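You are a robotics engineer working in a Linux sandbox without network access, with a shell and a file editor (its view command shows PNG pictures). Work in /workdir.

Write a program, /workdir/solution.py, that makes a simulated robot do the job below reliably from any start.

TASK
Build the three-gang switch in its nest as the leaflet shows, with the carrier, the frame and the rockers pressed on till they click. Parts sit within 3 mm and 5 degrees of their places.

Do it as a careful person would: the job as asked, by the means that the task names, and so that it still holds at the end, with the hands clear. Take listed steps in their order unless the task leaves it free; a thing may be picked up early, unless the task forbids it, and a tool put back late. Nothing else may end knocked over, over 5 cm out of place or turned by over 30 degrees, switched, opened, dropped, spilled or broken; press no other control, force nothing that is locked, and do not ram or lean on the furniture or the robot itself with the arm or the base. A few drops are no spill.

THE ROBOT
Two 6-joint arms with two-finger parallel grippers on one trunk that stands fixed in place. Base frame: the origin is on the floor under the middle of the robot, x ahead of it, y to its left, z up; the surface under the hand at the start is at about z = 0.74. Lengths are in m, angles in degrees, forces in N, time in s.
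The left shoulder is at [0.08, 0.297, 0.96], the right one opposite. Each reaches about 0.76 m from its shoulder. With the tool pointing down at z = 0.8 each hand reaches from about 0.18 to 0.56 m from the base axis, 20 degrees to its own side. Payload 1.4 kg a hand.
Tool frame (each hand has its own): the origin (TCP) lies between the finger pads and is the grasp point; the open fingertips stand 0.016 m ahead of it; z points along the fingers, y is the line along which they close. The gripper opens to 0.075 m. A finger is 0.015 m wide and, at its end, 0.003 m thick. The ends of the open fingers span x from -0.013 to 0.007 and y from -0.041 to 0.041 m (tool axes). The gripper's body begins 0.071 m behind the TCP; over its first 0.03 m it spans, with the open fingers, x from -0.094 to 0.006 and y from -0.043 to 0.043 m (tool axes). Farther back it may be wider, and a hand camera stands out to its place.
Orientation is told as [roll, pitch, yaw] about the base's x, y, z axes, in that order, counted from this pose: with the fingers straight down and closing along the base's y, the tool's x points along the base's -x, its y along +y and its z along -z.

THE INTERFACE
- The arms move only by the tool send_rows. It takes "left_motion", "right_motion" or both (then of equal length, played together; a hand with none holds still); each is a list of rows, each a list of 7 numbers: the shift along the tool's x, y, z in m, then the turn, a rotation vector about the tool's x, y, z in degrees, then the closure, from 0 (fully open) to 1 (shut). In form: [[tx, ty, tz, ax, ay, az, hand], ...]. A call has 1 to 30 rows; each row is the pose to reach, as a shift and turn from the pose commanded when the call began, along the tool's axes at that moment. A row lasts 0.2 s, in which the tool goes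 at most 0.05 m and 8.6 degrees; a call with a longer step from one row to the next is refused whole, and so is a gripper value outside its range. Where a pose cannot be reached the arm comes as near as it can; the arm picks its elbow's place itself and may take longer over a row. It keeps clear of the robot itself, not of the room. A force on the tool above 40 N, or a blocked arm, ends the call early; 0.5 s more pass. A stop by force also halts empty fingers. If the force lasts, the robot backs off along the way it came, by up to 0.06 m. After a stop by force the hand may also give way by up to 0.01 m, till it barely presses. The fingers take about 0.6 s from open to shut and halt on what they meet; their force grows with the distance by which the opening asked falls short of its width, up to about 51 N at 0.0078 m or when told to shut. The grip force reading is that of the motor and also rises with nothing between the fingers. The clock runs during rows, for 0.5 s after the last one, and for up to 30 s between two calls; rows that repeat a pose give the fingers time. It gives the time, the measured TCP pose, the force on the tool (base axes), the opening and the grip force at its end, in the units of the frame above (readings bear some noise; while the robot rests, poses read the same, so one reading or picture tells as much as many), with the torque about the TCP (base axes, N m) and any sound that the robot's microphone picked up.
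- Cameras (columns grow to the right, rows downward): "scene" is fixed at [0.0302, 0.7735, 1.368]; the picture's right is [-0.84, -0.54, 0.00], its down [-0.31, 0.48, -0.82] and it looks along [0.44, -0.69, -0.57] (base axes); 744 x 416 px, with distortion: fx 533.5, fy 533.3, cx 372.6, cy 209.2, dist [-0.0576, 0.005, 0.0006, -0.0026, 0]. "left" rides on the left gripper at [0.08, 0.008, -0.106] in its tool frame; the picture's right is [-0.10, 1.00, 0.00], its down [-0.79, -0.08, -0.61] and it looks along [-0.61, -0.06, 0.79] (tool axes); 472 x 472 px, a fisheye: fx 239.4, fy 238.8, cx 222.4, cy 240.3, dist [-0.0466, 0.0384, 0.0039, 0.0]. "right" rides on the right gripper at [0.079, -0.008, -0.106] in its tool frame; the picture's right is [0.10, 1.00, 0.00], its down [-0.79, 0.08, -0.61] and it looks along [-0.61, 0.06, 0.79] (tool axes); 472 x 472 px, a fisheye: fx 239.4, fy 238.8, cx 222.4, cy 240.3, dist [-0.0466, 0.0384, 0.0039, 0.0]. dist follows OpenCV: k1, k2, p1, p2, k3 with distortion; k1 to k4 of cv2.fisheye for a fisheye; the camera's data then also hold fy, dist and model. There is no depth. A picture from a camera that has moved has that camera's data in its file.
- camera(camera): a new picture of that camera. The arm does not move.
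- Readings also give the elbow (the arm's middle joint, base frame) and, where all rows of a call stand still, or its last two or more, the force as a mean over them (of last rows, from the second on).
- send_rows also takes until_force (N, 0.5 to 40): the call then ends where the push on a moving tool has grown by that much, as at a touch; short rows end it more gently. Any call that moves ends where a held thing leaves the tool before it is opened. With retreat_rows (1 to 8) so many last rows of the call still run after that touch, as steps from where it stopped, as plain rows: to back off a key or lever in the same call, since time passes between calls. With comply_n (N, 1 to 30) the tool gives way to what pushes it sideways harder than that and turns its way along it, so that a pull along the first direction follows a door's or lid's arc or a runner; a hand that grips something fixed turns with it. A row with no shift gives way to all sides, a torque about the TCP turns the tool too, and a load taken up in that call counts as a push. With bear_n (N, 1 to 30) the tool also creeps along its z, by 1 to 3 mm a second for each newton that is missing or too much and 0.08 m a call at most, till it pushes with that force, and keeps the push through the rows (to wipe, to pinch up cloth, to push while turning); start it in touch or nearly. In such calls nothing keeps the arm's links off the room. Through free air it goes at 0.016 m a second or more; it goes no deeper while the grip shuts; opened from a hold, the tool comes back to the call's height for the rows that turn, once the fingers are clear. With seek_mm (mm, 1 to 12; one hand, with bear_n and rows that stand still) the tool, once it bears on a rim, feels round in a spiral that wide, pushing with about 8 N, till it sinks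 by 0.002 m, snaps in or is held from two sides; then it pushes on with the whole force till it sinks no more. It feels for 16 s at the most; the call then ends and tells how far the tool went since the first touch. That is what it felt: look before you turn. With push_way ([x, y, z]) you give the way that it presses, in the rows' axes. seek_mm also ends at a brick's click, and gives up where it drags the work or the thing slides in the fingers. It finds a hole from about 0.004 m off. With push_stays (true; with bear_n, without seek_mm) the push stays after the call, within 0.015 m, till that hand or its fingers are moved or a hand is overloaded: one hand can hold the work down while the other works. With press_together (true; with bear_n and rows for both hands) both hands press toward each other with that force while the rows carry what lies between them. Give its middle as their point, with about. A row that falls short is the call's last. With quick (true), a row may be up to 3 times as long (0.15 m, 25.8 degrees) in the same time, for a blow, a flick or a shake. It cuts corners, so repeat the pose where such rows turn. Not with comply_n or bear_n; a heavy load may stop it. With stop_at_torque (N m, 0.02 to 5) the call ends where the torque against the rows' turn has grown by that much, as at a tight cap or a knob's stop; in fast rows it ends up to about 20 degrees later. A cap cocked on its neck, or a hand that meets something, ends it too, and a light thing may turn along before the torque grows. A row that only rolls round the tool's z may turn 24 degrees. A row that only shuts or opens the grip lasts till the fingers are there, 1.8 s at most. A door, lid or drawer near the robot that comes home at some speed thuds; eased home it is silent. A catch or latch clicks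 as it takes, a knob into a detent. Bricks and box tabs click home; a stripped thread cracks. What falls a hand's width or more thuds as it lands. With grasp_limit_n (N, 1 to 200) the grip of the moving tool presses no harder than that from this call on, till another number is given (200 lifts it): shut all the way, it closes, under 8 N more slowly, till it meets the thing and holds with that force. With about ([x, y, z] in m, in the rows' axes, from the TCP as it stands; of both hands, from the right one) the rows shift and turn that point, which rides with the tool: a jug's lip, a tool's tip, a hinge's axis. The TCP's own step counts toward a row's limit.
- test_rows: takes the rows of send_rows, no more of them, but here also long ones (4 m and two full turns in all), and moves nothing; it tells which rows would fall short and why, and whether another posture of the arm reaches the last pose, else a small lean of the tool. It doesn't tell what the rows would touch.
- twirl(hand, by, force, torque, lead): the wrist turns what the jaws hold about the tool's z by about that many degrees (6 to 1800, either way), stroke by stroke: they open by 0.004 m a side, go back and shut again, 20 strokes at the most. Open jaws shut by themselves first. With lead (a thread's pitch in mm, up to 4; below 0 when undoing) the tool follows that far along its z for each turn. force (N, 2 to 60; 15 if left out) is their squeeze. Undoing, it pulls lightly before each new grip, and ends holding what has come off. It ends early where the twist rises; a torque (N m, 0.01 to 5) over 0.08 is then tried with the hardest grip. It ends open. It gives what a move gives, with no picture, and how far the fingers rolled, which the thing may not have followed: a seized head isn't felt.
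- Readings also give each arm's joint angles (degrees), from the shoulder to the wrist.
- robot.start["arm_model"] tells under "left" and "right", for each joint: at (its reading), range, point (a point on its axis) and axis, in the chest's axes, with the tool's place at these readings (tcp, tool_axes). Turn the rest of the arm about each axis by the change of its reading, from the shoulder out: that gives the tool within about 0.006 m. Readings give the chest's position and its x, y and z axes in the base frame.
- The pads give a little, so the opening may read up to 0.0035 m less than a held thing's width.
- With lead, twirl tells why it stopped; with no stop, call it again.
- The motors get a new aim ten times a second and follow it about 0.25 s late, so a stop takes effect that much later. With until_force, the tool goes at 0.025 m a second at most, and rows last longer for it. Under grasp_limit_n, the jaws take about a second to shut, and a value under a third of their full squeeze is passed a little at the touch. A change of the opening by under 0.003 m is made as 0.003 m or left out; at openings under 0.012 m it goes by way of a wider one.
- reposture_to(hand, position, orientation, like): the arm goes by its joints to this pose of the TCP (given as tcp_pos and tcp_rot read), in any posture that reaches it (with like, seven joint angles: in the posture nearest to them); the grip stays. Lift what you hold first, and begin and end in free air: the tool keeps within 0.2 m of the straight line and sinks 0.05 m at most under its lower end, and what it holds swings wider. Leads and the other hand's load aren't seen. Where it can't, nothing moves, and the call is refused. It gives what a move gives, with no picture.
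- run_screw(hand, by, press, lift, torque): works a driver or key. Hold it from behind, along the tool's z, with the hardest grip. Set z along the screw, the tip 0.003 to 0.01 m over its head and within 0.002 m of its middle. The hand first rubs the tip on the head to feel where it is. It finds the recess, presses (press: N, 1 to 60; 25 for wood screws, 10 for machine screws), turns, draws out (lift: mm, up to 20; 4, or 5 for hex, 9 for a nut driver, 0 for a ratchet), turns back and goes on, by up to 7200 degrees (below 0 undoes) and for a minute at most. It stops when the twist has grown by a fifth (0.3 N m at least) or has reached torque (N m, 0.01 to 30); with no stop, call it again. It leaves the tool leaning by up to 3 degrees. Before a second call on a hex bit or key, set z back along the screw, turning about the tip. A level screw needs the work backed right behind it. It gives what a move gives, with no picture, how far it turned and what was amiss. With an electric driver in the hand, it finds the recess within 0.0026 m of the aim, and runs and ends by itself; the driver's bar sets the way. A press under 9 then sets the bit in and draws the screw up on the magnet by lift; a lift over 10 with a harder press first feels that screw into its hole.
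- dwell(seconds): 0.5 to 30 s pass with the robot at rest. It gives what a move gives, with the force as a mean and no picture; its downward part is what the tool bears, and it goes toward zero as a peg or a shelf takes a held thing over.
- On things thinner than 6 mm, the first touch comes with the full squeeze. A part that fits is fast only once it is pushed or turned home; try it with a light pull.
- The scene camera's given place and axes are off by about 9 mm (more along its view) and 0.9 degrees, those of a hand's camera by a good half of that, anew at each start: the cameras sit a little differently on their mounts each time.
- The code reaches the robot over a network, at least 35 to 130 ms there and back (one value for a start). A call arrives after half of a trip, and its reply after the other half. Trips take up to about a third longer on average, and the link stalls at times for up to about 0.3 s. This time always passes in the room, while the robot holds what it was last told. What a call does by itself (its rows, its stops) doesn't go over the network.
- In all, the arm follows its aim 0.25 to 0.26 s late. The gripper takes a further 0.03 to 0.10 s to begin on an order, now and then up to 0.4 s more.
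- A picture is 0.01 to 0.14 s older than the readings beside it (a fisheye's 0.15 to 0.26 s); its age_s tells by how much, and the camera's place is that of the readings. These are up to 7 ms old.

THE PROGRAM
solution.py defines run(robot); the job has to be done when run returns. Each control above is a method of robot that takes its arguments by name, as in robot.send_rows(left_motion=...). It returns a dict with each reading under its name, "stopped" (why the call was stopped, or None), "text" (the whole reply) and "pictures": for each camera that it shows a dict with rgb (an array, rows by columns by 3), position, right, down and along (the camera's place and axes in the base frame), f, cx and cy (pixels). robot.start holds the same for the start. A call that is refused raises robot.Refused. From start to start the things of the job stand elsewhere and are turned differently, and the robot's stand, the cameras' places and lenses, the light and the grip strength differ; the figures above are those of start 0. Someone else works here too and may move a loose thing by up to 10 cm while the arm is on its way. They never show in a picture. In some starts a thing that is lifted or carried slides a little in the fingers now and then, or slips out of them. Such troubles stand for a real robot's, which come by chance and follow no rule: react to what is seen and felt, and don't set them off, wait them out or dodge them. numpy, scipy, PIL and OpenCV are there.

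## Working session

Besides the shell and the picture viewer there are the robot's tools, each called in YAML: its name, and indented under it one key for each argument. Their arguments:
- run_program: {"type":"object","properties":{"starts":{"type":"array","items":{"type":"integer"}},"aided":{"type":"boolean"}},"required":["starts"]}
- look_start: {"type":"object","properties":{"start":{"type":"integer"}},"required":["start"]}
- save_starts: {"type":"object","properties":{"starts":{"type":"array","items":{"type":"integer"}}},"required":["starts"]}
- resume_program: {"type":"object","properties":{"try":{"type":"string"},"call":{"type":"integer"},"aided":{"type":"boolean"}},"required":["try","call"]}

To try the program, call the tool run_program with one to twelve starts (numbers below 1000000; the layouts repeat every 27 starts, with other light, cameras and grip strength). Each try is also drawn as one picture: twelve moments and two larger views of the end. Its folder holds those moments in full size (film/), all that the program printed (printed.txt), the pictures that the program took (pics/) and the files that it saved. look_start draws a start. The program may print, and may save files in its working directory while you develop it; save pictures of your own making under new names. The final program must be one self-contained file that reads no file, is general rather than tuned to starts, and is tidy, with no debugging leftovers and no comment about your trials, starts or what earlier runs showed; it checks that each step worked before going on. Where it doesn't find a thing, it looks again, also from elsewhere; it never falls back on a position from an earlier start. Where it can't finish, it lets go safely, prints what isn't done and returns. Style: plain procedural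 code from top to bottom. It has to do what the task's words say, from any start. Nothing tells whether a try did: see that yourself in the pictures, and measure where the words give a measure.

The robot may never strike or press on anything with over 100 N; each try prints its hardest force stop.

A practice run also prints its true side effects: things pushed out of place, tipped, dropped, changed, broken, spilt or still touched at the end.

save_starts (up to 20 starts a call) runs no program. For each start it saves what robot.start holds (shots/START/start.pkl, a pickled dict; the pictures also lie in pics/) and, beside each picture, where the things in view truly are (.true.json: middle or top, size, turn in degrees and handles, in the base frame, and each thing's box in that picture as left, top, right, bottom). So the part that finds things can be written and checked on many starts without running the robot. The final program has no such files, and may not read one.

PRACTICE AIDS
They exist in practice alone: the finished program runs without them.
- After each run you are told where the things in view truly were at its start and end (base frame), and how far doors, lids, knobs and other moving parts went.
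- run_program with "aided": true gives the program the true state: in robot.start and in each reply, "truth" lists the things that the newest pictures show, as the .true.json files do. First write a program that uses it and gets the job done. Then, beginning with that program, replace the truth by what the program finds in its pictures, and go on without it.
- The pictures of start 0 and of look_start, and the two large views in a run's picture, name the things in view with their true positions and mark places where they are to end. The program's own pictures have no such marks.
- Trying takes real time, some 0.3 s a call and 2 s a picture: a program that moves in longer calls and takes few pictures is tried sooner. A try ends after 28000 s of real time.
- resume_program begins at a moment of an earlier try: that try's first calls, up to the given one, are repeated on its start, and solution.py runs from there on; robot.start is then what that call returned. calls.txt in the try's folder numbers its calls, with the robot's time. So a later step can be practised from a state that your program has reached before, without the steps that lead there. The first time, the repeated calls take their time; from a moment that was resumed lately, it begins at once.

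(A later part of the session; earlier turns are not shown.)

```bash
cd /workdir; sed -n 290,561p lib4.py; cat lib5.py
```

```text
def seat_seen(pic, seat):
    """The seat's true pose as this picture shows it."""
    return nest_seen(pic, S.held.kind, where(pic["hand"]) @ S.held.pose) @ seat


def miss_of(hand, seat):
    """The held part's pose in the frame of its seat."""
    miss = inv(seat) @ where(hand) @ S.held.pose
    note("miss", tw(miss), part=(S.held.kind, seat @ miss))
    return miss


def feel_in(hand, seat, landed):
    """Bear on the rim with the held part, circle and rock it till its chamfers take it in, and sink it."""
    fit, grip = FITS[S.held.kind], inv(S.held.pose)
    length, depth, height = np.array(fit["lead"]) * MM
    rim = seat @ shift(z=(fit["depth"] - 1) * MM + height)
    # A peg leads with its low edge, a cap trails it.
    rock_x, rock_y = np.minimum(np.degrees(0.8 * MM / np.array([depth, length])), 3) * (-1 if "press" in fit else 1)
    push = 3 if S.held.kind in LARGE else 2.2

    def stage(rows, z, down, x=0.0, y=0.0):
        T = rim @ turn("y", rock_y * x) @ turn("x", -rock_x * y) @ shift(z=z * MM - height)
        return rows, T @ grip, seat[:3, :3] @ [push * x, push * y, -down], rim[:3, 3]

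    stages = [stage(0, 0, 4)] if landed else [stage(0, 5, 0), stage(4, 0, 0), stage(3, 0, 4)]
    if not landed:
        move(hand, stages[0][1])
    for k in range(18):
        share = min(1, (k + 1) / 4, (18 - k) / 8)
        stages.append(stage(1, 0, 4, share * np.cos(k * np.pi / 3), share * np.sin(k * np.pi / 3)))
    return stroke(hand, stages + [stage(4, 1 - fit["depth"], 4)])


def raise_along_sight(hand, height):
    """Take the held part to be higher than was thought, at a place that looks the same to the camera."""
    sight = (centre_of(S.held.kind, S.held.pose) - S.mount[hand][:3, 3]) * [1, 0, 1]
    S.held.pose = shift(*sight * height / min(where(hand)[2, :3] @ sight, -0.5 * norm(sight))) @ S.held.pose
    note("anchored %.1f" % (height / MM))


def work_in(hand, seat, lead):
    """Land the held part on its rim and work it in, mending the aim by sight. Returns whether it is in.

    lead is how far beside the seat the landing is aimed; it is improved in place.
    """
    kind, anchored, last = S.held.kind, False, None
    depth, pic = FITS[kind]["depth"] * MM, look(hand)
    follow(pic)
    aim = seat_seen(pic, seat) @ shift(*lead)
    for step in range(4):
        smooth = feel_in(hand, aim, step > 0)
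        if not holding(hand):
            break
        pic = look(hand)
        seen = seat_seen(pic, seat)
        miss = miss_of(hand, seen)
        off, sunk = norm(miss[:2, 3]), depth - miss[2, 3]
        if kind in LARGE:
            follow_large(pic)
            now = miss_of(hand, seen)
            is_in = norm(now[:2, 3]) + 0.05 * abs(now[1, 0]) < (1.3 + 0.15 * step) * MM and now[2, 3] < depth
        else:
            is_in = off < 3.5 * MM and sunk > (0.36 if step and not anchored else 0.5) * depth
        if is_in:
            return True
        if not smooth or sunk < -5 * MM or off > 8 * MM:
            lead -= miss[:2, 3] * min(0.5, 2.5 * MM / off)
            break
        if step and off > 2.5 * MM and norm((miss - last)[:2, 3]) < 0.4 * off:
            lead -= 0.7 * miss[:2, 3]
            break
        if step and not anchored and off < 1.5 * MM and abs(sunk - 0.6 * MM) > 0.8 * MM and kind not in LARGE:
            raise_along_sight(hand, np.clip(sunk - 0.6 * MM, -3 * MM, 3 * MM))
            anchored = True
        aim, last = aim @ shift(*-miss[:2, 3]) @ turn("z", -yaw_of(miss) * (kind in LARGE)), miss
    return False


def put_on(hand, seat):
    """Work the held part onto its seat, given in the nest's frame. Returns whether it is on."""
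    lead = np.zeros(2)
    for _ in range(4):
        tool = S.nest @ seat @ inv(S.held.pose)
        if not reachable(hand, tool, 0):
            break
        there = travel(hand, shift(z=FITS[S.held.kind]["depth"] * MM + 0.013) @ tool, ease=True)
        if there and holding(hand) and work_in(hand, seat, lead):
            return True
        rise(hand, 0.015)
        if not holding(hand):
            break
    return False


def bear_down(hand, T, at, most):
    """Come down on a point and press it ever harder, till something clicks."""
    clicks, stages = S.clicks, [(0, shift(z=0.005) @ T, NONE, at), (4, T, NONE, at), (3, T, 4 * DOWNWARD, at)]
    move(hand, stages[0][1])
    stroke(hand, stages)
    for push in range(8, most + 1, 4):
        stages.append((4, T, push * DOWNWARD, at))
        done = stroke(hand, stages[-2:], 0.4)
        note("press", push, force_of(hand), tw(inv(T) @ where(hand)), sound())
        if not done:
            return
        if S.clicks > clicks:
            break
    stroke(hand, [stages[-1], (6, T, NONE, at)], 0)


def press_home(kind, number, force):
    """Press a part that lies on its seat with the fingertips."""
    top = seat_of(kind, number) @ shift(z=size_of(kind)[2] + 2 * MM)
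    options = [(float(strain(hand, S.nest @ T)) + tilt / 15, hand, T) for hand, flip, tilt in itertools.product(HANDS, FLIPS, range(6, 48, 3))
               for T in [top @ flip @ aimed((0, 0, 0), 0, tilt) @ shift(*-LOWER_TIP)]]
    _, hand, T = min(options, key=lambda option: option[0])
    use(hand)
    travel(hand, shift(z=0.015) @ S.nest @ T, FITS[kind].get("press", 2) * MM, ease=True)
    nest = nest_seen(look(hand), kind, S.nest @ seat_of(kind, number))
    bear_down(hand, nest @ T, (nest @ top)[:3, 3], force)
    rise(hand, 0.035)


@functools.cache
def skin_of(kind):
    """Points on the part's faces, away from their edges."""
    points = []
    for (low, high), axis, side in itertools.product(MODELS[kind].boxes, range(3), (-1, 1)):
        middle, half = (low + high) / 2, (high - low) / 2
        steps = [np.linspace(-1, 1, 1 + int(size / (1.5 * MM))) * max(size - 1.5 * MM, 0) for size in half]
        steps[axis] = [side * (half[axis] + 0.1 * MM)]
        points += list(middle + np.array(list(itertools.product(*steps))))
    return np.array(points)[::1 + len(points) // 1500]


def among_assembly(kind, T):
    """The part's model with all that may hide it when it is at T in the nest's frame."""
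    boxes = [apply(inv(T) @ P, corners(boxes)) for P, boxes in assembly(np.eye(4))]
    boxes = [np.stack([points.min(1), points.max(1)], 1) for points in boxes]
    return SimpleNamespace(**dict(vars(MODELS[kind]), boxes=np.vstack([MODELS[kind].boxes] + boxes)))


def registered(pic, kind=None, T=None):
    """The picture with its pose taken from the nest's edges, perhaps with a part at T in the way."""
    seen = nest_seen(pic, kind, T)
    return dict(pic, pose=S.nest @ inv(seen) @ pic["pose"])


def nest_views(hand, kind=None, T=None):
    """Close pictures of the whole nest from two sides."""
    use(hand)
    pics = []
    for heading in (0, -80):
        for tilt in range(20, 50, 3):
            goal = lifted(viewpoint(hand, S.nest[:3, 3], heading * SIDE[hand], tilt, 0.18, 11), SAFE - 0.012)
            if reachable(hand, goal):
                break
        travel(hand, goal, OPEN)
        pics.append(registered(look(hand), kind, T))
    return pics


def height_in(pics, kind, seat):
    """How high the part stands over its seat in these pictures; endless if it is not there."""
    fits = []
    for T in (shift(z=height * MM) @ seat for height in range(-1, 12, 2)):
        views = [(pic, pic["pose"], among_assembly(kind, T), covered_in(pic)) for pic in pics]
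        fits.append(fit_edges(views, S.nest @ T, (0.7, 0.7, 0.7, 0.3, 0.3, 1), (1.5, 1, 1, 0.7, 0.7))[::-1])
    edges, T = best_fit(fits)
    boxes = among_assembly(kind, inv(S.nest) @ T).boxes
    red, blue, _ = chroma(np.vstack([colours_at(pic, T, skin_of(kind), boxes) for pic in pics]))
    warm = np.sum(red - blue > 0.35) / (len(red) + 1)
    note("after", r1([fit[0] for fit in fits], 2), "warm %.2f" % warm, tw(inv(S.nest @ seat) @ T))
    return (inv(S.nest @ seat) @ T)[2, 3] if edges > 0.52 and (warm > 0.35 or kind in ("carrier", "toggle", "rocker")) else np.inf


def height_over_seat(kind, number):
    """Look at the seat from three sides to tell how high the part stands over it. Also returns the nest's views."""
    seat = seat_of(kind, number)
    near = registered(look(S.working), kind, S.nest @ seat)
    views = nest_views(S.working, kind, S.nest @ seat)
    return height_in([pic for pic in [near] + views if pic["shows_nest"]] or views, kind, seat), views


# ---------------------------------------------------------------- parts astray on the nest

def depths(eye, ways, T, boxes):
    """How far along each ray the nearest of the boxes at the pose T lies; endless if none does."""
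    eye, ways = apply(inv(T), eye), (ways @ T[:3, :3] + 1e-10)[:, None]
    a, b = (boxes[:, 0] - eye) / ways, (boxes[:, 1] - eye) / ways
    enters, leaves = np.minimum(a, b).max(2), np.maximum(a, b).min(2)
    return np.where(enters < leaves, enters, np.inf).min(1)


def changes(pic, before):
    """A cut-out of the nest with its rays, the assembly's depth along them, and what differs from an earlier picture."""
    patch = patch_around(pic, S.nest[:3, 3], 0.125, 280)
    u, v = np.meshgrid(*[(np.arange(patch.count) - (patch.count - 1) / 2) / patch.focal] * 2)
    eye, ways = patch.view[:3, 3], np.dstack([u, v, np.ones_like(u)]).reshape(-1, 3) @ patch.view[:3, :3].T
    far = np.min([depths(eye, ways, T, boxes) for T, boxes in assembly(S.nest)] + [(TABLE - eye[2]) / np.minimum(ways[:, 2], -0.1)], 0)
    pixels = project(before, apply(inv(before["pose"]), eye + ways * far[:, None])).reshape(*u.shape, 2)
    old, new = (np.dstack(chroma(rgb)) for rgb in (cv2.remap(balanced(before), np.float32(pixels), None, cv2.INTER_LINEAR), patch.rgb))
    # Shadows darken a little, so darkening has to be strong to count.
    more = np.maximum((new - cv2.dilate(old, np.ones((3, 3)))) / [0.1, 0.1, 0.22], (cv2.erode(old, np.ones((3, 3))) - new) / [0.1, 0.1, 0.5])
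    patch.valid &= in_view(before, pixels) & ~lookup(covered_in(before), pixels)
    for other in S.loose + S.fixtures:
        patch.valid &= shadow(patch, other.pose, HULLS[other.kind] + [[-4 * MM], [4 * MM]]) < 0.5
    solid_there = np.maximum(not_mat(patch.rgb), above(-new[..., 2], 0.6, 0.1))
    patch.changed = cv2.medianBlur(np.float32(above(more.max(2), 1, 0.3) * solid_there * patch.valid), 3)
    patch.eye, patch.ways, patch.far = eye, ways, far
    return patch


def support_gap(points):
    """How far each point is from the table and the assembly."""
    return np.min([points[:, 2] - TABLE] + [distances(T, boxes, points) for T, boxes in assembly(S.nest)], 0)


def most_changed(patches, radius):
    """The point on the nest around which most has changed in all cut-outs."""
    points = apply(S.nest, np.mgrid[-90:91:3, -60:61:3, -21:46:3].reshape(3, -1).T * MM)
    points = points[support_gap(points) < radius]
    amount = np.ones(len(points))
    for patch in patches:
        sight = apply(inv(patch.view), points)
        pixels = sight[:, :2] / sight[:, 2:] * patch.focal + (patch.count - 1) / 2
        amount *= 0.1 + lookup(cv2.GaussianBlur(patch.changed, (0, 0), radius / 2 / 0.0009), pixels)
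    return points[amount.argmax()]


def agreement(kind, T, samples):
    """How well the part at T, as far as the assembly does not hide it, covers just what has changed."""
    both, either = 0, 0.1 * sum(len(changed) for *_, changed in samples) / 4
    for eye, ways, far, changed in samples:
        shows = depths(eye, ways, T, MODELS[kind].boxes) < far
        both, either = both + 2 * changed[shows].sum(), either + changed.sum() + shows.sum()
    return both / either


def astray(kind):
    """The part that has come to lie on the nest since that was last seen in order, with a score for how sure that is."""
    pics, radius = nest_views(S.in_order[0]["hand"]), norm(size_of(kind)) / 2
    patches = [changes(pic, before) for pic, before in zip(pics, S.in_order)]
    at, samples, dice = most_changed(patches, radius), [], np.random.default_rng(0)
    for patch in patches:
        aside = norm(np.cross(patch.ways, at - patch.eye), axis=1) / norm(patch.ways, axis=1)
        near = np.nonzero(patch.valid.ravel() & (aside < 1.2 * radius + 0.005))[0]
        near = dice.permutation(near)[:1200]
        samples.append((patch.eye, patch.ways[near], patch.far[near], patch.changed.ravel()[near]))
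    if sum(changed.mean() for *_, changed in samples) < 0.08:
        return SimpleNamespace(score=0)
    tries = [shift(*at) @ turn("z", yaw) @ pose(rest[:3, :3]) @ shift(*-middle_of(kind))
             for rest in rests_of(kind) for yaw in yaw_of(S.nest) + np.arange(0, 180 if abs(rest[2, 2]) > 0.99 else 360, 22.5)]
    tries = [(agreement(kind, T, samples), T) for T in tries]
    for keep, count, reach in ((40, 20, 0.004), (20, 50, 0.0025), (8, 120, 0.0012), (4, 150, 0.0006)):
        tries = sorted(tries, key=lambda found: -found[0])[:keep]
        for k, _ in itertools.product(range(len(tries)), range(count)):
            centre = shift(*centre_of(kind, tries[k][1]))
            T = centre @ twist(dice.normal(size=6) * reach / np.repeat([radius, 1.5], 3)) @ inv(centre) @ tries[k][1]
            tries[k] = best_fit([tries[k], (agreement(kind, T, samples), T)])
    fits = []
    for _, T in tries:
        level = shift(*centre_of(kind, T))
        views = [(pic, pic["pose"], among_assembly(kind, inv(S.nest) @ T), covered_in(pic)) for pic in pics]
        T, edges = fit_edges(views, level, (4, 4, 4, 1, 1, 1), (2, 1.5, 1, 1, 0.7), inv(level) @ T)
        fits.append((agreement(kind, T, samples) + 0.3 * edges, T))
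    score, T = best_fit(fits)
    score *= support_gap(apply(T, skin_of(kind))).min() < 0.006
    note("FOUND", kind, r1([fit[0] for fit in fits], 2), r1(apply(inv(S.nest), centre_of(kind, T)) / MM), "up %.2f" % T[2, 2], part=(kind, T))
    return SimpleNamespace(kind=kind, pose=T, score=score)
from lib4 import *

# ---------------------------------------------------------------- the job


def search():
    """Look over the whole table again, each time from other places."""
    pics, S.searches = [], S.searches + 1
    for hand in HANDS:
        use(hand)
        pics += overview(hand, (0, 0.045, -0.045)[S.searches % 3] * SIDE[hand])
    survey(pics)
    note("SURVEY", [(kind, missing(kind, S.loose + S.fixtures)) for kind in COUNTS if missing(kind, S.loose + S.fixtures)])


def next_plan(kind, number):
    """A plan for a part of this kind that the hand which is to take it has just seen."""
    for part in [part for part in S.loose if part.kind == kind]:
        hand = hand_for(part.pose[:3, 3])
        for _ in HANDS:
            if not still_there(hand, part):
                S.loose = without(S.loose, part)
                return NO_PLAN
            plan = plan_for(part, number)
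            if np.isinf(plan.cost) or plan.hand == hand:
                break
            hand = plan.hand
        if np.isfinite(plan.cost):
            return plan
    return NO_PLAN


def set_aside(hand):
    """Lay the held part on a free place, or else where it came from."""
    cost, place = place_for(S.held, np.eye(4), [(hand, inv(S.held.pose), S.held.width)])
    lay_down(hand, place if np.isfinite(cost) else S.held.taken_from)


def note_failure(plan):
    S.failed.append((plan.hand, plan.part.kind, grips_of(plan.part.kind).poses[plan.grip]))


def recover(kind, number):
    """Find a lost part on the table or on the nest, and bring it from there back to the mat."""
    part, S.losses = astray(kind), S.losses + 1
    if part.score < (0.55, 0.8, np.inf)[S.losses % 3]:
        search()
    if missing(kind, S.loose) and part.score > 0.55:
        plan = staging_plan(part, number, "off")
        note("PLAN", kind, number, show_plan(plan))
        if np.isinf(plan.cost):
            return
        if take(plan):
            lay_down(plan.hand, plan.place)
        else:
            note_failure(plan)


def make_fast(kind, number, clicks):
    """Check a part that has left the hand on its seat, and press it home if it needs that. Returns whether it is home."""
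    for force in (32, 44, 0) if "press" in FITS[kind] else (8, 0):
        height, views = height_over_seat(kind, number)
        note("RESULT", kind, number, "%.1f" % (height / MM), S.clicks - clicks)
        if "press" not in FITS[kind]:
            home = height < 2 * MM
        elif S.clicks > clicks:
            home = height < 0.9 * MM or np.isinf(height) or not force
        else:
            home = height < 0.6 * MM and not force
        if home:
            S.in_order = views
        if home or not force or np.isinf(height):
            return home
        press_home(kind, number, force)


def build_in(kind, number):
    """Bring a part of this kind onto its seat. Returns whether it sits there."""
    S.failed, S.detours, S.losses = [], 0, 0
    for _ in range(14):
        for _ in range(3):
            if missing(kind, S.loose):
                recover(kind, number)
        plan, clicks = next_plan(kind, number), S.clicks
        note("PLAN", kind, number, show_plan(plan))
        if np.isinf(plan.cost):
            continue
        S.detours += plan.way != "seat"
        if plan.way == "drag":
            drag(plan)
        elif not take(plan):
            note_failure(plan)
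        elif plan.way == "mat":
            lay_down(plan.hand, plan.place)
        else:
            checkpoint(f"held {kind}{number}")
            if put_on(plan.hand, plan.seat):
                let_go(plan.hand, S.nest @ plan.seat @ inv(S.held.pose))
            if holding(plan.hand):
                set_aside(plan.hand)
            elif make_fast(kind, number, clicks):
                return True
            note_failure(plan)
    return False


def press_again():
    """If a catch was heard to let go, press the parts that click till it has taken again."""
    catches = [(kind, number) for kind, number in S.built if "press" in FITS[kind]]
    for kind, number in reversed(catches):
        if S.clicks < len(catches) and (kind != "carrier" or len(catches) == 1):
            press_home(kind, number, 32)


def build():
    for kind in FITS:
        for number in (0, 2, 1)[:COUNTS[kind]]:
            if (kind, number) not in S.built:
                if not build_in(kind, number):
                    return
                S.built.append((kind, number))
                press_again()
                checkpoint(f"done {kind}{number}")


def run(robot):
    start_up(robot)
    pics = get_ready()
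    if pics:
        survey(pics, untouched=True)
        pics.clear()
        S.in_order = nest_views(HANDS[0])
        checkpoint("ready")
        build()
    for hand in HANDS:
        park(hand, OPEN)
    left = [f"{kind} {number + 1}" for kind in FITS for number in range(COUNTS[kind]) if (kind, number) not in S.built]
    print("Not built in: " + ", ".join(left) if left else "The switch is built.")
```

```bash
cd /workdir; cat lib1.py
```

```text
from lib0 import *

CAMERA_BOX = apply(shift(80, 0, -106) @ turn("y", -37), list(itertools.product((-11, 11), (-14, -5, 5, 14), (-28, -17, -7, 3)))) * MM
HAND_CORNERS = np.vstack([CAMERA_BOX, np.array([(x, y, z) for x, z in ((7, 16), (-13, 16), (7, -71), (-97, -51))
                                                for y in (-43, 43)]) * MM])
SAFE = TABLE + 0.075


def lifted(T, level=SAFE):
    """The pose raised till all of the hand and its load is above the level."""
    points = HAND_CORNERS
    if S.held:
        points = np.vstack([points, apply(S.held.pose, S.held.corners)])
    return shift(z=max(0, level - apply(T, points)[:, 2].min())) @ T


def kept_off(T):
    """The pose, moved ahead till the hand is well clear of the robot's body."""
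    for ahead in np.arange(0, 0.15, 0.005):
        if body_room(shift(x=ahead) @ T) > 0.02:
            break
    return shift(x=ahead) @ T


def way_to(hand, goal, level):
    """Motor poses that lead to the goal through the free room above the table."""
    first, last = (drawn_in(hand, lifted(P, level)) for P in (S.command[hand], goal))
    poses = [S.command[hand]]
    for P in [first] + [drawn_in(hand, kept_off(lifted(P, level))) for P in swing(hand, first, last)] + [last, goal]:
        poses += between(poses[-1], P, 0.045, 8.3)
    return poses[1:]


def travel(hand, T, gap=None, level=SAFE, ease=False):
    """To the true pose T; if the arm is stopped, once more on a higher way."""
    goal = drawn_in(hand, motor_pose(hand, drawn_in(hand, T)), 4 * MM)
    if not any(play(hand, way_to(hand, goal, height) + (easing(hand, goal) if ease else [goal] * 2), gap)
               for height in (level, level + 0.03)):
        return False
    if ease and S.rests[hand] >= 4:
        S.droop[hand] += 0.15 * np.clip(inverse(hand, reading(hand))[0] - inverse(hand, goal)[0], -STICKING, STICKING)
    # A stop leaves the commanded pose unknown; the places where the arm comes to rest tell it anew.
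    while S.rests[hand] < 4 and play(hand, easing(hand, goal)):
        S.rests[hand] += 1
        asked = forward(hand, inverse(hand, reading(hand))[0] - S.droop[hand])
        S.command[hand] = blend(S.command[hand], asked, 1 / S.rests[hand])
    return True


def park(hand, gap=None):
    return travel(hand, aimed((0.27, 0.45 * SIDE[hand], 0.93), 15 * SIDE[hand]), gap)


# ---------------------------------------------------------------- colours

MAT = np.array([57.0, 88.0, 76.0], np.float32)
WORK_AREA = np.array(list(itertools.product(np.arange(0.26, 0.7, 0.012), np.arange(-0.54, 0.54, 0.012), [TABLE])))


def note_cast(pic):
    """Learn a camera's colour cast from a picture of the table, most of which the mat covers."""
    pixels = project(pic, apply(inv(pic["pose"]), WORK_AREA))
    table = lookup(cv2.blur(pic["rgb"], (5, 5)), pixels[in_view(pic, pixels) & ~lookup(covered_in(pic), pixels)])
    S.gains[pic["hand"]] = MAT / np.float32(np.maximum(np.median(table, axis=0), 1))


def balanced(pic):
    """The picture with its colours scaled so that the mat has its usual green."""
    if "balanced" not in pic:
        rgb = cv2.GaussianBlur(pic["rgb"].astype(np.float32), (0, 0), 0.8) * S.gains[pic["hand"]]
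        some = cv2.blur(rgb, (5, 5))[::4, ::4].reshape(-1, 3)
        green = some[(some[:, 1] > 1.15 * some[:, 0] + 3) & (some[:, 1] > some[:, 2]) & (some[:, 2] > 0.5 * some[:, 1])]
        pic["balanced"] = rgb * MAT / np.median(green, axis=0) if len(green) > 200 else rgb
    return pic["balanced"]


def chroma(rgb):
    """Redness, blueness and lightness."""
    r, g, b = np.moveaxis(np.log(rgb + 6), -1, 0)
    return r - g, b - g, g - np.log(MAT[1] + 6)


def from_above(pic, level, step=0.002):
    """The table as seen from above: colours, which of them are valid, and their places."""
    x, y = np.meshgrid(np.arange(0.2, 0.86, step), np.arange(-0.66, 0.66, step))
    places = np.dstack([x, y, np.full_like(x, level)])
    pixels = project(pic, apply(inv(pic["pose"]), places))
    valid = in_view(pic, pixels) & ~lookup(hand_mask(pic, 4), pixels)
    return cv2.remap(balanced(pic), pixels.astype(np.float32), None, cv2.INTER_LINEAR), valid, places


# ---------------------------------------------------------------- finding the nest

NEST_TOP = TABLE + 0.024


def fit_nest(pic, guess, model=EMPTY_NEST, pixels_off=0, covered=None):
    """The nest's pose in the camera's frame, from a guess of it, and the share of its edges found."""
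    covered = covered_in(pic) if covered is None else covered
    if pixels_off:
        wide = pixels_off > 15
        guess = search_edges(pic, guess, model, pixels_off, (-9, -6, -3, 0, 3, 6, 9) if wide else (0,),
                             (0.94, 0.97, 1, 1.03, 1.06) if wide else (0.98, 1, 1.02), covered)
    return fit_edges([(pic, np.eye(4), model, covered)], guess, [2, 2, 2, 4, 4, 4])


def find_nest(pics):
    """The nest is the large blue-grey thing whose edges fit the model."""
    best = (0, np.eye(4))
    for pic in pics:
        rgb, valid, places = from_above(pic, NEST_TOP - 0.012)
        red, blue, _ = chroma(rgb)
        mask = cv2.morphologyEx((valid & (red > -0.25) & (red < 0.12) & (blue > -0.03)).astype(np.uint8),
                                cv2.MORPH_CLOSE, np.ones((5, 5)))
        _, labels, stats, _ = cv2.connectedComponentsWithStats(cv2.morphologyEx(mask, cv2.MORPH_OPEN, np.ones((9, 9))))
        for k in np.nonzero((stats[:, 4] > 2000) & (stats[:, 4] < 6500))[0]:
            middle, sides, slant = cv2.minAreaRect((places[labels == k][:, :2] / MM).astype(np.float32))
            for flip in (0, 180):
                guess = shift(middle[0] * MM, middle[1] * MM, NEST_TOP) @ turn("z", slant + flip + 90 * (sides[1] > sides[0]))
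                T, score = fit_nest(pic, inv(pic["pose"]) @ guess, pixels_off=20)
                best = max(best, (score, pic["pose"] @ T), key=lambda found: found[0])
    return best


# ---------------------------------------------------------------- calibrating the arms on the nest

ERROR_SPREAD = np.r_[np.radians([1.2, 1.5, 1.5, 1.5, 1.5, 3, 0.01, 0.6, 0.6, 0.5, 0.4, 0.01, 0.7, 0.7, 0.7]), 0.002, 0.002, 0.003]


def calibrate():
    """Fit the arms' errors and the nest's place to all sightings of the nest."""
    def unpack(v):
        return ({"left": v[:18] * ERROR_SPREAD, "right": v[18:36] * ERROR_SPREAD},
                shift(v[36] * 0.01, v[37] * 0.01, NEST_TOP) @ turn("z", v[38]))

    def misses(v):
        errors, nest = unpack(v)
        out = [v[:36]]
        for hand, q, seen in S.sightings:
            miss = untwist(inv(true_pose(hand, q, errors[hand]) @ S.mount[hand] @ seen) @ nest)
            far = norm(seen[:3, 3]) / 0.2
            out += [miss[:3] / np.radians(0.15 + 0.15 * far ** 2), miss[3:] / ((0.5 + 0.3 * far ** 2) * MM)]
        return np.concatenate(out)

    v = np.r_[S.errors["left"] / ERROR_SPREAD, S.errors["right"] / ERROR_SPREAD, S.nest[:2, 3] * 100, yaw_of(S.nest)]
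    S.errors, S.nest = unpack(least_squares(misses, v, loss="soft_l1", f_scale=2, max_nfev=15, ftol=1e-4).x)
    return misses(v)


def viewpoint(hand, target, heading, tilt, distance, off=22):
    """The tool pose whose camera sees the target at this distance, off degrees from the fingers' direction."""
    T = aimed((0, 0, 0), heading, tilt)
    sight = apply(T @ turn("y", -off), [0, 0, distance])
    return shift(*np.array(target) - sight - apply(T, S.mount[hand][:3, 3])) @ T


def sight_nest(pic, pixels_off):
    T, score = fit_nest(pic, inv(pic["pose"]) @ S.nest, pixels_off=pixels_off)
    if score > 0.6:
        S.sightings.append((pic["hand"], pic["q"], T))
    note("nest %.2f" % score)


def calibrate_arm(hand):
    """Look at the nest from many sides. Returns the pictures."""
    pics = []
    for heading, tilt, distance in [(0, 12, 0.27), (35, 30, 0.22), (0, 38, 0.21), (-35, 15, 0.2),
                                    (-90, 42, 0.21), (-90, 25, 0.2), (-60, 30, 0.26), (0, 25, 0.19)]:
        T = viewpoint(hand, S.nest[:3, 3], heading * SIDE[hand], tilt, distance, 15)
        travel(hand, lifted(T, TABLE + 0.06), level=TABLE + 0.06)
        pics.append(look(hand))
        sight_nest(pics[-1], 30 if len(pics) < 3 else 10)
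        if len(pics) < 3:
            calibrate()
    calibrate()
    return pics


def overview(hand, aside=0.0):
    """Pictures of this arm's half of the table."""
    pics = []
    for x, y, tilt in [(0.3, 0.4, 0), (0.44, 0.47, 15), (0.57, 0.48, 27), (0.6, 0.28, 27), (0.53, 0.08, 24),
                       (0.42, 0.12, 15), (0.29, 0.15, 0)]:
        travel(hand, aimed((x - abs(aside), y * SIDE[hand] + aside, 0.92), 0, tilt), OPEN)
        pics.append(look(hand))
    return pics


def calibrate_camera(hand):
    for aside in (0, -0.08, 0.06):
        pics = []
        for gap in (0.075, 0.045, 0.015):
            travel(hand, aimed((0.3 - abs(aside), (0.42 + aside) * SIDE[hand], 0.88), 0, -20), gap)
            play(hand, [S.command[hand]] * 2)
            pics.append(look(hand))
        score, S.mount[hand] = fit_mount(hand, pics)
        note("mount %.2f" % score, tw(inv(S.given_mount[hand]) @ S.mount[hand]))
        if score > 0.65:
            return


def get_ready():
    """Find the nest and learn the errors of the cameras and arms. Returns pictures of the whole table, if it found the nest."""
    pics = []
    for hand in HANDS:
        note_cast(prepare(S.robot.start["pictures"][hand], hand, OPEN))
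        park(hand)
    for hand in HANDS:
        calibrate_camera(hand)
        for aside in (0, -0.05, 0.05):
            pics += overview(hand, aside)
            if S.nest is None:
                score, T = find_nest(pics[-7:])
                S.nest = shift(*T[:2, 3], NEST_TOP) @ turn("z", yaw_of(T)) if score > 0.55 else None
            if S.nest is not None:
                break
        else:
            return []
        pics += calibrate_arm(hand)
        park(hand)
    return [dict(pic, pose=camera_pose(pic)) for pic in pics]
```

```bash
cd /workdir; cat far_dev.py; cat runs/050_start223/notes.txt | cut -c1-200 | head -90; cat runs/050_start239/notes.txt | cut -c1-200 | head -30
```

```text
import sys;sys.path.insert(0,'/workdir')
import dv,lib5
from lib5 import *
def run(robot):
  try:
    dv.QUIET[0]=True
    ALL=[(k,n) for k in FITS for n in (0,2,1)[:COUNTS[k]]]
    def build():
        for part in [p for p in S.loose if p.kind not in LARGE][:1]:
            kind=part.kind;S.built=ALL[:ALL.index((kind,0))];S.failed,S.detours=[],0
            others=[p for p in S.loose if p.kind==kind and p is not part]
            for p in others: S.loose=without(S.loose,p);S.fixtures.append(p)
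            for _ in range(4):
                plan=next_plan(kind,0);note("PLAN",kind,0,show_plan(plan))
                if np.isinf(plan.cost): break
                if plan.way=='drag': drag(plan)
                elif take(plan): set_aside(plan.hand);break
                else: note_failure(plan)
            checkpoint('done '+kind)
    lib5.build=build
    lib5.run(dv.begin(robot))
  finally: dv.dump()
11/2 mount 0.80 [-1.5 0.2 -2.4|0.6 0.6 0.2]
27/10 nest 0.74
29/11 nest 0.75
31/12 nest 0.74
33/13 nest 0.77
35/14 nest 0.78
37/15 nest 0.79
39/16 nest 0.79
41/17 nest 0.75
51/20 mount 0.82 [1.4 0.3 1.2|0.9 -0.4 -0.3]
67/28 nest 0.82
69/29 nest 0.86
71/30 nest 0.85
73/31 nest 0.86
75/32 nest 0.84
77/33 nest 0.83
79/34 nest 0.88
81/35 nest 0.85
82/35 offer holder [0.66, -0.242] 0.88 1.22
82/35 offer holder [0.54, -0.388] 0.20 0.33
82/35 offer holder [0.656, -0.36] 0.11 0.25
82/35 offer holder [0.698, -0.13] 0.11 0.22
82/35 offer carrier [0.528, 0.438] 0.90 1.29
82/35 offer carrier [0.47, 0.076] 0.00 0.06
82/35 offer carrier [0.53, -0.368] 0.17 0.22
82/35 offer carrier [0.61, 0.384] 0.00 0.04
82/35 offer carrier [0.446, 0.492] 0.06 0.26
82/35 offer frame [0.542, -0.296] 0.84 1.08
82/35 offer frame [0.544, -0.186] 0.02 0.07
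82/35 offer rest [0.54, -0.39] 0.82 1.11
82/35 offer rest [0.674, -0.232] 0.33 0.35
82/35 offer rest [0.64, -0.344] 0.06 0.09
82/35 offer rocker [0.472, -0.126] 0.91 1.29
82/35 offer rocker [0.438, 0.05] 0.91 1.28
82/35 offer rocker [0.5, 0.1] 0.85 1.22
82/35 offer rocker [0.478, 0.064] 0.46 0.79
82/35 offer rocker [0.482, 0.138] 0.42 0.68
82/35 offer rocker [0.454, -0.164] 0.41 0.67
82/35 offer rocker [0.49, -0.088] 0.61 0.87
82/35 offer bar [0.532, -0.196] 0.76 0.98
82/35 offer bar [0.676, 0.134] 0.00 0.10
82/35 offer bar [0.608, 0.26] 0.02 0.11
82/35 offer bar [0.574, 0.064] 0.26 0.31
82/35 offer toggle [0.74, -0.05] 0.69 0.98
82/35 offer toggle [0.396, -0.026] 0.73 1.06
82/35 offer toggle [0.346, -0.05] 0.75 1.09
82/35 offer toggle [0.754, -0.072] 0.59 0.88
82/35 offer toggle [0.628, -0.276] 0.60 0.60
82/35 offer toggle [0.63, -0.234] 0.57 0.57
82/35 offer toggle [0.632, -0.208] 0.42 0.42
82/35 offer contact [0.606, 0.226] 0.76 1.03
82/35 offer contact [0.49, 0.354] 0.75 1.02
82/35 offer contact [0.518, 0.196] 0.75 0.97
82/35 offer contact [0.69, -0.194] 0.45 0.50
82/35 offer contact [0.688, -0.212] 0.38 0.40
82/35 offer contact [0.686, -0.256] 0.46 0.53
82/35 offer contact [0.686, -0.23] 0.42 0.46
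82/35 offer terminal [0.678, 0.134] 0.67 0.86
82/35 offer terminal [0.608, 0.266] 0.78 1.08
82/35 offer terminal [0.574, 0.064] 0.81 1.10
82/35 offer terminal [0.584, -0.27] 0.49 0.49
82/35 offer terminal [0.664, 0.132] 0.67 0.86
82/35 offer terminal [0.688, 0.144] 0.70 1.01
82/35 offer terminal [0.566, 0.076] 0.80 1.09
82/35 offer lamp [0.526, 0.314] 0.76 0.97
82/35 offer lamp [0.516, 0.324] 0.77 0.97
82/35 offer lamp [0.536, 0.324] 0.79 1.02
82/35 offer lamp [0.536, 0.304] 0.79 1.02
84/36 nest 0.78
86/37 nest 0.79
== ready call 86 t 158
90/39 rests [0.63, 0.45, 0.52, 0.4, 0.52, 0.47]
90/39 close toggle 0.59 [0.73, -0.047] up 1.0 [0.005, -0.004, -0.0]
96/41 rests [0.71, 0.5, 0.55, 0.45, 0.53, 0.44]
96/41 close toggle 0.67 [0.736, -0.052] up 1.0 [-0.005, -0.001, -0.0]
96/41 PLAN toggle 0 15.3 r sk8 way -90 tilt 57 tip [0.0, 4.0, 24.5] 
98/42 pre 0.79 [-2.2 -3.2 -1.6|0.2 0.2 4.0]
98/42 skew 2
100/42 settle 1 [-1.7, -0.8, -5.8] spare 5.1 t 209
101/42 settle 2 [0.1, 1.2, -1.1] spare 3.9 t 213
101/42 settle 2 [0.1, 1.2, -1.1] spare 3.9 t 213
104/42 settle 1 [-3.6, -1.2, -14.3] spare 2.7 t 222
105/42 settle 2 [-0.7, -1.5, -1.4] spare 3.3 t 227
106/42 settle 3 [-5.0, -1.6, -11.7] spare 4.1 t 231
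107/42 settle 4 [-3.6, 0.4, -3.8] spare 4.1 t 235
108/42 settle 5 [-2.4, -0.9, -5.6] spare 2.9 t 239
113/44 rests [0.66, 0.44, 0.59, 0.43, 0.51, 0.42]
113/44 close toggle 0.62 [0.734, -0.053] up 1.0 [-0.034, -0.011, 0.002]
113/44 PLAN toggle 0 8.5 r sk0 way 0 tilt 48 tip [0.0, 0.0, 24.5] 
115/45 pre 0.57 [34.3 -7.2 0.1|0.2 0.2 2.2]
11/2 mount 0.84 [-1.3 1.5 7.4|0.1 0.5 -0.1]
27/10 nest 0.86
29/11 nest 0.88
31/12 nest 0.87
33/13 nest 0.87
35/14 nest 0.82
37/15 nest 0.82
39/16 nest 0.90
41/17 nest 0.86
51/20 mount 0.84 [-0.1 -2.9 8.7|0.3 0.4 -0.2]
67/28 nest 0.79
69/29 nest 0.82
71/30 nest 0.81
73/31 nest 0.84
75/32 nest 0.82
77/33 nest 0.79
79/34 nest 0.83
81/35 nest 0.83
82/35 offer holder [0.62, -0.162] 0.87 1.21
82/35 offer holder [0.504, -0.32] 0.11 0.25
82/35 offer holder [0.616, -0.28] 0.03 0.17
82/35 offer holder [0.582, -0.05] 0.05 0.05
82/35 offer carrier [0.608, 0.378] 0.90 1.29
82/35 offer carrier [0.488, -0.32] 0.13 0.20
82/35 offer carrier [0.696, 0.422] 0.22 0.41
82/35 offer carrier [0.52, 0.334] 0.02 0.19
82/35 offer carrier [0.468, -0.432] 0.22 0.27
82/35 offer frame [0.47, -0.438] 0.81 1.11
82/35 offer frame [0.566, -0.492] 0.00 0.03
82/35 offer frame [0.374, -0.384] 0.06 0.08
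```

```bash
cd /workdir; sed -n '90,200p' runs/050_start223/notes.txt | cut -c1-160; for s in 196 209 212 250; do echo == $s; awk '/== ready/{f=1} f' runs/050_start$s/notes.txt | grep -v rests | cut -c1-140; done
```

```text
115/45 pre 0.57 [34.3 -7.2 0.1|0.2 0.2 2.2]
117/46 pre 0.51 [-2.2 0.4 1.7|-0.1 0.1 -2.5]
117/46 skew None
121/48 rests [0.82, 0.52, 0.63, 0.51, 0.63, 0.48]
121/48 close toggle 0.78 [0.731, -0.054] up 1.0 [0.007, 0.005, -0.002]
121/48 PLAN toggle 0 26.2 r sk8 way -90 tilt 60 tip [0.0, 4.0, 24.5] -> [0.38, -0.14] 165 up 1.0
123/49 pre 0.80 [-0.3 1.2 -1.0|0.1 0.2 2.5]
125/49 settle 1 [-3.0, -1.4, -7.9] spare 3.5 t 286
126/49 settle 2 [0.9, -1.2, 3.7] spare 3.4 t 291
126/49 settle 2 [0.9, -1.2, 3.7] spare 3.4 t 291
128/49 settle 1 [-1.2, -1.8, -1.2] spare 3.7 t 300
129/49 settle 2 [0.3, -0.6, 3.0] spare 3.3 t 304
130/49 settle 3 [-0.6, 0.1, 1.1] spare 3.4 t 308
131/49 settle 3 [-3.2, -1.0, -6.0] spare 3.9 t 309
132/49 settle 4 [0.6, 0.9, 9.3] spare 3.2 t 313
133/49 settle 5 [-3.1, -1.7, -5.2] spare 4.4 t 317
138/51 rests [0.82, 0.53, 0.64, 0.51, 0.63, 0.48]
138/51 close toggle 0.78 [0.737, -0.05] up 1.0 [-0.004, -0.001, 0.001]
138/51 PLAN toggle 0 19.1 r sk8 way -90 tilt 57 tip [0.0, 4.0, 24.5] 
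140/52 pre 0.85 [-1.8 -2.0 -0.7|0.2 0.0 4.9]
140/52 skew -1
143/52 settle 1 [-2.0, -0.6, -3.0] spare 5.9 t 348
144/52 settle 2 [-0.4, -0.1, -1.6] spare 4.4 t 352
145/52 settle 2 [3.7, 1.1, 9.7] spare 3.4 t 354
146/52 settle 3 [-1.5, -1.0, -7.7] spare 4.5 t 358
147/52 settle 4 [-2.2, -0.1, -4.7] spare 5.5 t 362
148/52 settle 5 [-0.4, 1.0, -5.1] spare 3.8 t 366
== done toggle call 149 t 368
== 196
== ready call 86 t 156
88/38 close toggle 0.69 [0.732, -0.053] up 1.0 [0.004, 0.001, -0.0]
93/39 close toggle 0.79 [0.736, -0.052] up 1.0 [-0.0, 0.001, -0.0]
93/39 PLAN toggle 0 22.8 r sk8 way -90 tilt 60 tip [0.0, 4.0, 24.5] -> [0.38, -0.14] 165 up 1.0
95/40 pre 0.79 [0.3 0.2 -0.2|-0.0 0.1 3.7]
97/40 settle 1 [-1.3, 0.5, -0.8] spare 6.1 t 201
97/40 settle 1 [-1.3, 0.5, -0.8] spare 6.1 t 201
99/40 settle 1 [-2.2, -0.3, -7.7] spare 4.1 t 210
100/40 settle 2 [2.8, 1.9, 9.9] spare 4.2 t 214
101/40 settle 3 [-1.7, -0.2, -5.5] spare 4.2 t 218
102/40 settle 4 [-0.2, -0.8, -0.2] spare 4.9 t 222
103/40 settle 4 [2.9, 0.2, 11.2] spare 4.2 t 224
104/40 settle 5 [-0.8, -1.6, -5.4] spare 4.6 t 228
109/42 close toggle 0.78 [0.735, -0.05] up 1.0 [0.002, 0.001, 0.0]
109/42 PLAN toggle 0 25.2 r sk8 way -90 tilt 60 tip [0.0, 4.0, 24.5] -> [0.38, -0.14] 165 up 1.0
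111/43 pre 0.81 [-0.4 -3.7 -0.6|0.2 0.3 0.2]
111/43 skew 5
113/43 settle 1 [-1.5, -1.1, -8.8] spare 6.6 t 257
114/43 settle 2 [-0.7, 0.3, -2.4] spare 6.4 t 261
114/43 settle 2 [-0.7, 0.3, -2.4] spare 6.4 t 261
116/43 settle 1 [-1.3, -1.6, -4.3] spare 4.8 t 270
117/43 settle 2 [4.7, 1.1, 13.0] spare 3.9 t 274
118/43 settle 3 [-0.7, -0.6, -0.8] spare 5.3 t 278
119/43 settle 3 [-0.2, -0.6, 2.0] spare 5.7 t 279
120/43 off [-0.2, -0.6, 2.0] jump [1.4, 0.9, 1.1] w -1.3
121/44 shut 0.73 [-0.1 -0.1 2.4|0.0 0.0 -0.0]
125/45 held 0.64 0.51 0.59 [-1.3 0.3 2.4|0.0 3.5 0.0] 
126/45 laid [-1.5 1.6 -1.5|0.3 0.4 -0.3]
== done toggle call 129 t 299
== 209
== ready call 86 t 160
88/38 close toggle 0.83 [0.706, -0.007] up 1.0 [0.006, 0.001, 0.0]
93/39 close toggle 0.69 [0.712, -0.006] up 1.0 [-0.001, 0.003, 0.0]
93/39 PLAN toggle 0 14.0 r sk-28 way -90 tilt 57 tip [0.0, 0.0, 24.5] 
95/40 pre 0.77 [-1.3 0.9 0.8|0.1 -0.1 1.3]
97/40 settle 1 [-0.1, -0.2, 0.9] spare 6.5 t 209
97/40 settle 1 [-0.1, -0.2, 0.9] spare 6.5 t 209
99/40 settle 1 [-0.9, -0.1, -2.8] spare 5.6 t 217
100/40 settle 2 [1.3, 0.9, 5.5] spare 5.5 t 222
101/40 settle 3 [-0.1, -0.5, -1.3] spare 5.3 t 226
102/40 settle 3 [0.1, -0.5, -1.0] spare 5.2 t 227
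103/40 off [0.1, -0.5, -1.0] jump [0.3, 0.2, -0.3] w 5.0
104/41 shut 0.62 [-1.6 0.3 1.9|-0.1 0.0 0.1]
108/42 held 0.59 0.54 0.54 [1.1 0.1 -2.0|-0.1 -1.3 0.1] 
109/42 laid [-0.8 0.4 -0.3|0.1 0.2 0.0]
== done toggle call 112 t 246
== 212
== ready call 86 t 161
89/38 close rocker 0.86 [0.78, -0.24] up 1.0 [0.002, 0.003, -0.0]
89/38 PLAN rocker 0 11.9 r sk0 way -90 tilt 54 tip [0.0, 18.0, 9.0] -> [0.3, 0.0] -150 up 1.0
91/39 pre 0.85 [-1.0 -0.5 -0.1|0.0 0.1 0.1]
94/39 settle 1 [-0.1, -1.2, -2.2] spare 3.3 t 196
95/39 settle 2 [-2.0, 1.7, -0.8] spare 3.5 t 200
96/39 settle 3 [1.1, -0.7, 5.1] spare 3.0 t 204
97/39 settle 4 [1.7, 0.2, 5.8] spare 2.3 t 208
98/39 settle 5 [-1.0, -1.1, -2.5] spare 3.6 t 213
99/39 off [-1.0, -1.1, -2.5] jump [-0.1, 0.3, 0.7] w -0.6
100/40 shut 0.68 [1.9 -0.0 -2.9|0.0 -0.3 -0.0]
104/41 held 0.78 0.62 0.76 [1.1 -0.2 -2.4|0.0 -0.7 -0.0] 
105/41 laid [-0.1 -0.1 0.0|0.3 0.0 -0.0]
== done rocker call 108 t 232
== 250
== ready call 86 t 161
88/38 close toggle 0.65 [0.73, -0.049] up 1.0 [0.008, -0.001, 0.0]
92/39 close toggle 0.76 [0.738, -0.05] up 1.0 [-0.005, -0.003, -0.0]
92/39 PLAN toggle 0 22.1 r sk8 way -90 tilt 60 tip [0.0, 4.0, 24.5] -> [0.34, 0.04] 180 up 1.0
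94/40 pre 0.80 [-0.6 -2.4 0.1|0.1 0.2 -0.2]
97/40 settle 1 [-0.0, -0.6, -1.7] spare 9.5 t 212
98/40 settle 2 [1.4, 1.1, 5.4] spare 9.1 t 216
99/40 settle 3 [-1.7, -0.8, -3.7] spare 10.5 t 221
100/40 settle 4 [-1.2, -0.7, -1.8] spare 9.5 t 225
101/40 settle 4 [-0.1, -0.1, -0.7] spare 9.2 t 226
102/40 off [-0.1, -0.1, -0.7] jump [0.4, -0.3, -0.8] w -1.1
103/41 shut 0.71 [0.5 -0.2 1.3|0.1 -0.1 -0.1]
107/42 held 0.74 0.62 0.55 [-0.4 0.1 2.4|-0.0 15.1 0.0] 
108/42 laid [-2.8 0.2 -1.9|0.1 0.4 -0.3]
== done toggle call 111 t 247
```

```bash
cd /workdir; cat t42.py; cat t51.py; cat dv.py; cat ev.sh | head -40
```

```text
"""truth events: things that moved or tipped while not held; final poses of hidden parts"""
from dv import *
from lib4 import *
from dims import NAME
import glob
K={v:k for k,v in NAME.items()}
for d in sorted(glob.glob('runs/'+sys.argv[1]+'*')):
    L=load(d[5:]);out=[];known={}
    for i,l in enumerate(L):
        for t in l['truth'] or []:
            key=t.get('id',None) or t['name'];c=np.array(t['centre'])
            known.setdefault(key,[])
            if c[2]<.76 and i>=20 and norm((c-S.nest[:3,3])[:2])>.05 and not any(norm(c-o)<.008 and abs(t['tilt']-ot)<20 for o,ot in known[key]) and i>36 and abs(t['foot_top_z'][0]-.74)<.002:
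                out.append('%d:%s%s%s'%(i,t['name'].split()[-1][:5],r1(c[:2],2),'^%d'%t['tilt'] if t['tilt']>5 else ''))
            if c[2]<.76: known[key].append((c,t['tilt']))
    laid=[i for i,l in enumerate(L) if any(n.startswith('laid') or n.startswith('dragged') for n in l.get('notes',[]))]
    out=[o for o in out if '^' in o or not any(-1<=int(o.split(':')[0])-k<=1 for k in laid)]
    print(d[9:],' '.join(out).replace(', ',' '))
from dv import *
from lib4 import *
L=load(sys.argv[1]);last=None
for i,l in enumerate(L):
    for t in l['truth'] or []:
        c=np.array(t['centre'])
        if sys.argv[2] in t['name'] and norm(c[:2]-np.array(eval(sys.argv[3])))<.13:
            s=(r1(c,3),round(t['tilt']),round(t.get('yaw',t.get('turn',0))))
            if s!=last: print(i,l.get('call'),t['name'],s)
            last=s
print(t)
"""development harness: call counting, picture log, notes, checkpoints"""
import builtins,pickle,sys,copy,numpy as np
import lib0
from lib0 import S,untwist
TRUTH=[None];LOG=[];CHECK={};N=[0];QUIET=[False];NOTES=[]
def r1(v,k=1): return np.round(np.asarray(v,float),k).tolist()
def tw(T):
    v=untwist(T);return '[%.1f %.1f %.1f|%.1f %.1f %.1f]'%(*(v[3:]*1000),*np.degrees(v[:3]))
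def note(*a,**k):
    s=' '.join(str(x) for x in a)
    if LOG: LOG[-1].update(k);LOG[-1].setdefault('notes',[]).append(s)
    if s:
        NOTES.append('%d/%d %s'%(N[0],len(LOG)-1,s))
        if not QUIET[0]: print(' ',len(LOG)-1,s)
def sound(): return ' '.join(l for l in S.reply['text'].split('\n') if 'sound' in l.lower() or 'hear' in l.lower() or 'click' in l.lower())+(' STOP '+str(S.reply['stopped']) if S.reply['stopped'] else '')
def force_of(h): return r1(S.reply[h+'_ft_force'],0)
def show_plan(p):
    import lib3 as L
    if not np.isfinite(p.cost): return 'NONE'
    if p.way=='drag': return '%.1f %s DRAG tilt %.0f pull %s -> %s %.0f'%(p.cost,p.hand[0],L.tilt_of(p.tool),r1(p.pull[:2],3),r1(p.place[:2,3],3),L.yaw_of(p.place))
    G=L.grips_of(p.part.kind).poses[p.grip]
    return '%.1f %s sk%d way %.0f tilt %.0f tip %s %s'%(p.cost,p.hand[0],p.skew,L.yaw_of(G@L.pose(L.DOWN)),L.tilt_of(G),r1(L.apply(G,L.TIP)*1000),'' if p.way=='seat' else '-> %s %.0f up %.1f'%(r1(p.place[:2,3],2),L.yaw_of(p.place),p.place[2,2]))
for f in(note,tw,r1,sound,force_of,show_plan): setattr(builtins,f.__name__,f)
class Counted:
    def __init__(s,robot): s.r=robot;s.start=robot.start;s.Refused=robot.Refused
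    def __getattr__(s,name):
        def call(**k):
            out=getattr(s.r,name)(**k);N[0]+=1
            if name=='camera': TRUTH[0]=out.get('truth')
            if name=='send_rows':
                x=[l for l in out['text'].split('\n') if any(w in l.lower() for w in('sound','hear','click','short','reach','stopped','left the','slip'))]
                if x: note('REPLY',' '.join(x)[:260])
                if out['stopped']:
                    h=[a for a in k if a.endswith('_motion')][0][:-7];T=lib0.reading(h,out)
                    note('AT',r1(T[:3,3],3),'force',out[h+'_ft_force'],'spare %.1f'%(lib0.inverse(h,T)[1]*1000),'rows',len(k[h+'_motion']),sys._getframe(2).f_code.co_name)
            return out
        return call
_prepare=lib0.prepare
def logged(pic,hand,gap):
    p=_prepare(pic,hand,gap);f=sys._getframe(2)
    LOG.append(dict({a:b for a,b in p.items() if a not in('dx','dy')},truth=TRUTH[0],tag=f.f_code.co_name,built=list(S.built),call=N[0]));return p
def state():
    d={k:v for k,v in vars(S).items() if k not in('robot','survey','places','room')}
    d['in_order']=[{a:b for a,b in p.items() if a not in('dx','dy','balanced','covered')} for p in d.get('in_order',[])]
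    d['reply']={k:v for k,v in S.reply.items() if k!='pictures'};return copy.deepcopy(d)
def checkpoint(name):
    CHECK[name]=(N[0],state());NOTES.append('== %s call %d t %.0f'%(name,N[0],S.reply['time_s']))
    if not QUIET[0]: print(NOTES[-1])
builtins.checkpoint=checkpoint
RESTS=[]
def begin(robot):
    lib0.prepare=logged;return Counted(robot)
def resume(robot,d,name=None):
    D=pickle.load(open(f'/workdir/runs/{d}/log.pkl','rb'));S.robot=begin(robot)
    if name is None:
        vars(S).update(dict(loose=[],built=[],fixtures=[],failed=[],droop=dict(left=np.zeros(6),right=np.zeros(6)),held=None,working=None,clicks=0,upset=set(),rests=dict(left=30,right=30)),**D['state']);S.reply=D.get('reply') or D['start'];N[0]=70
    else: N[0],st=D['check'][name];vars(S).update({'detours':0,'searches':0,**st})
    if 'room' in D: S.places,S.room=D['room']
def dump():
    pickle.dump(dict(log=LOG,rests=RESTS,state=state(),check=CHECK,room=(getattr(S,'places',None),getattr(S,'room',None))),open('log.pkl','wb'));open('notes.txt','w').write('\n'.join(NOTES)+'\n')
def load(d):
    import glob
    D=pickle.load(open(glob.glob(f'/workdir/runs/{d}*/log.pkl')[0],'rb'));vars(S).update(dict(loose=[],built=[],fixtures=[],failed=[],droop=dict(left=np.zeros(6),right=np.zeros(6)),held=None,working=None,clicks=0,upset=set(),rests=dict(left=30,right=30)),**D['state']);load.D=D;S.detours=0
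    if 'room' in D: S.places,S.room=D['room']
    return D['log']
def prep(l): return dict(_prepare(l,l['hand'],l['gap']))
def bgr(p): return np.ascontiguousarray(p['rgb'][...,::-1])
#!/bin/bash
# ev.sh run : only the noteworthy lines
for d in runs/$1*; do echo "#### $d"; python - $d <<'P'
import sys,re
L=[l.rstrip() for l in open(sys.argv[1]+'/notes.txt') if ' offer ' not in l]
seg=[];segs=[]
for l in L:
    seg.append(l)
    if l.startswith('== done') or l.startswith('== ready'): segs.append(seg);seg=[]
segs.append(seg)
for s in segs:
    if not s: continue
    if s[-1].startswith('== ready'):
        w=[l for l in s if re.search(r'mount 0\.[0-6]|nest 0\.[0-5]|STOP|stopped|reach',l)]
        if w: print('ready:',' | '.join(x[:70] for x in w))
        continue
    o=[];feel=0;last=None
    for l in s:
        w=l.split()
        if len(w)<2 or w[0]=='==': continue
        k=w[1]
        if k=='miss':
            if w[0]!=last: feel+=1
            last=w[0];continue
        if feel and k not in('held','nest','anchored'): o.append('f%d'%feel);feel=0
        if k=='close': o.append('c%s'%w[3][1:]+('' if 'up 1.0' in l else '^'+w[7]))
        elif k=='PLAN': o.append('[%s]'%(w[4]+w[5]+(' '+w[6] if w[6]!='sk0' else '')+(' t'+w[w.index('tilt')+1])+('>' if '->' in l else '') if w[4]!='NONE' else 'NONE'))
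        elif k=='pre': o.append('p'+w[2][1:])
        elif k=='off': o.append('w'+w[-1])
        elif k=='shut': o.append('s'+w[2][1:])
        elif k=='press' and 'snap' in l: o.append('snap'+w[2])
        elif k=='press' and w[2] in('28','32','48') : o.append('P'+w[2])
        elif k=='RESULT': o.append('=%s'%w[4])
        elif k=='SURVEY': o.append('SURVEY'+''.join(w[2:]))
        elif k=='REPLY' and 'snap' not in l: o.append('!'+' '.join(w[2:])[:38]+'@'+w[0])
        elif k in('laid','dragged','DROPPED','LOST'): o.append(k+'@'+w[0])
        elif k=='FOUND': o.append('FOUND%.2f@'%max(eval(l[l.index('['):l.index(']')+1]))+w[0])
        elif 'SLID' in l: o.append('SLID@'+w[0])
        elif k=='nest' and float(w[2])<.4: o.append('n'+w[2][1:])
    t=' '.join(o)
```

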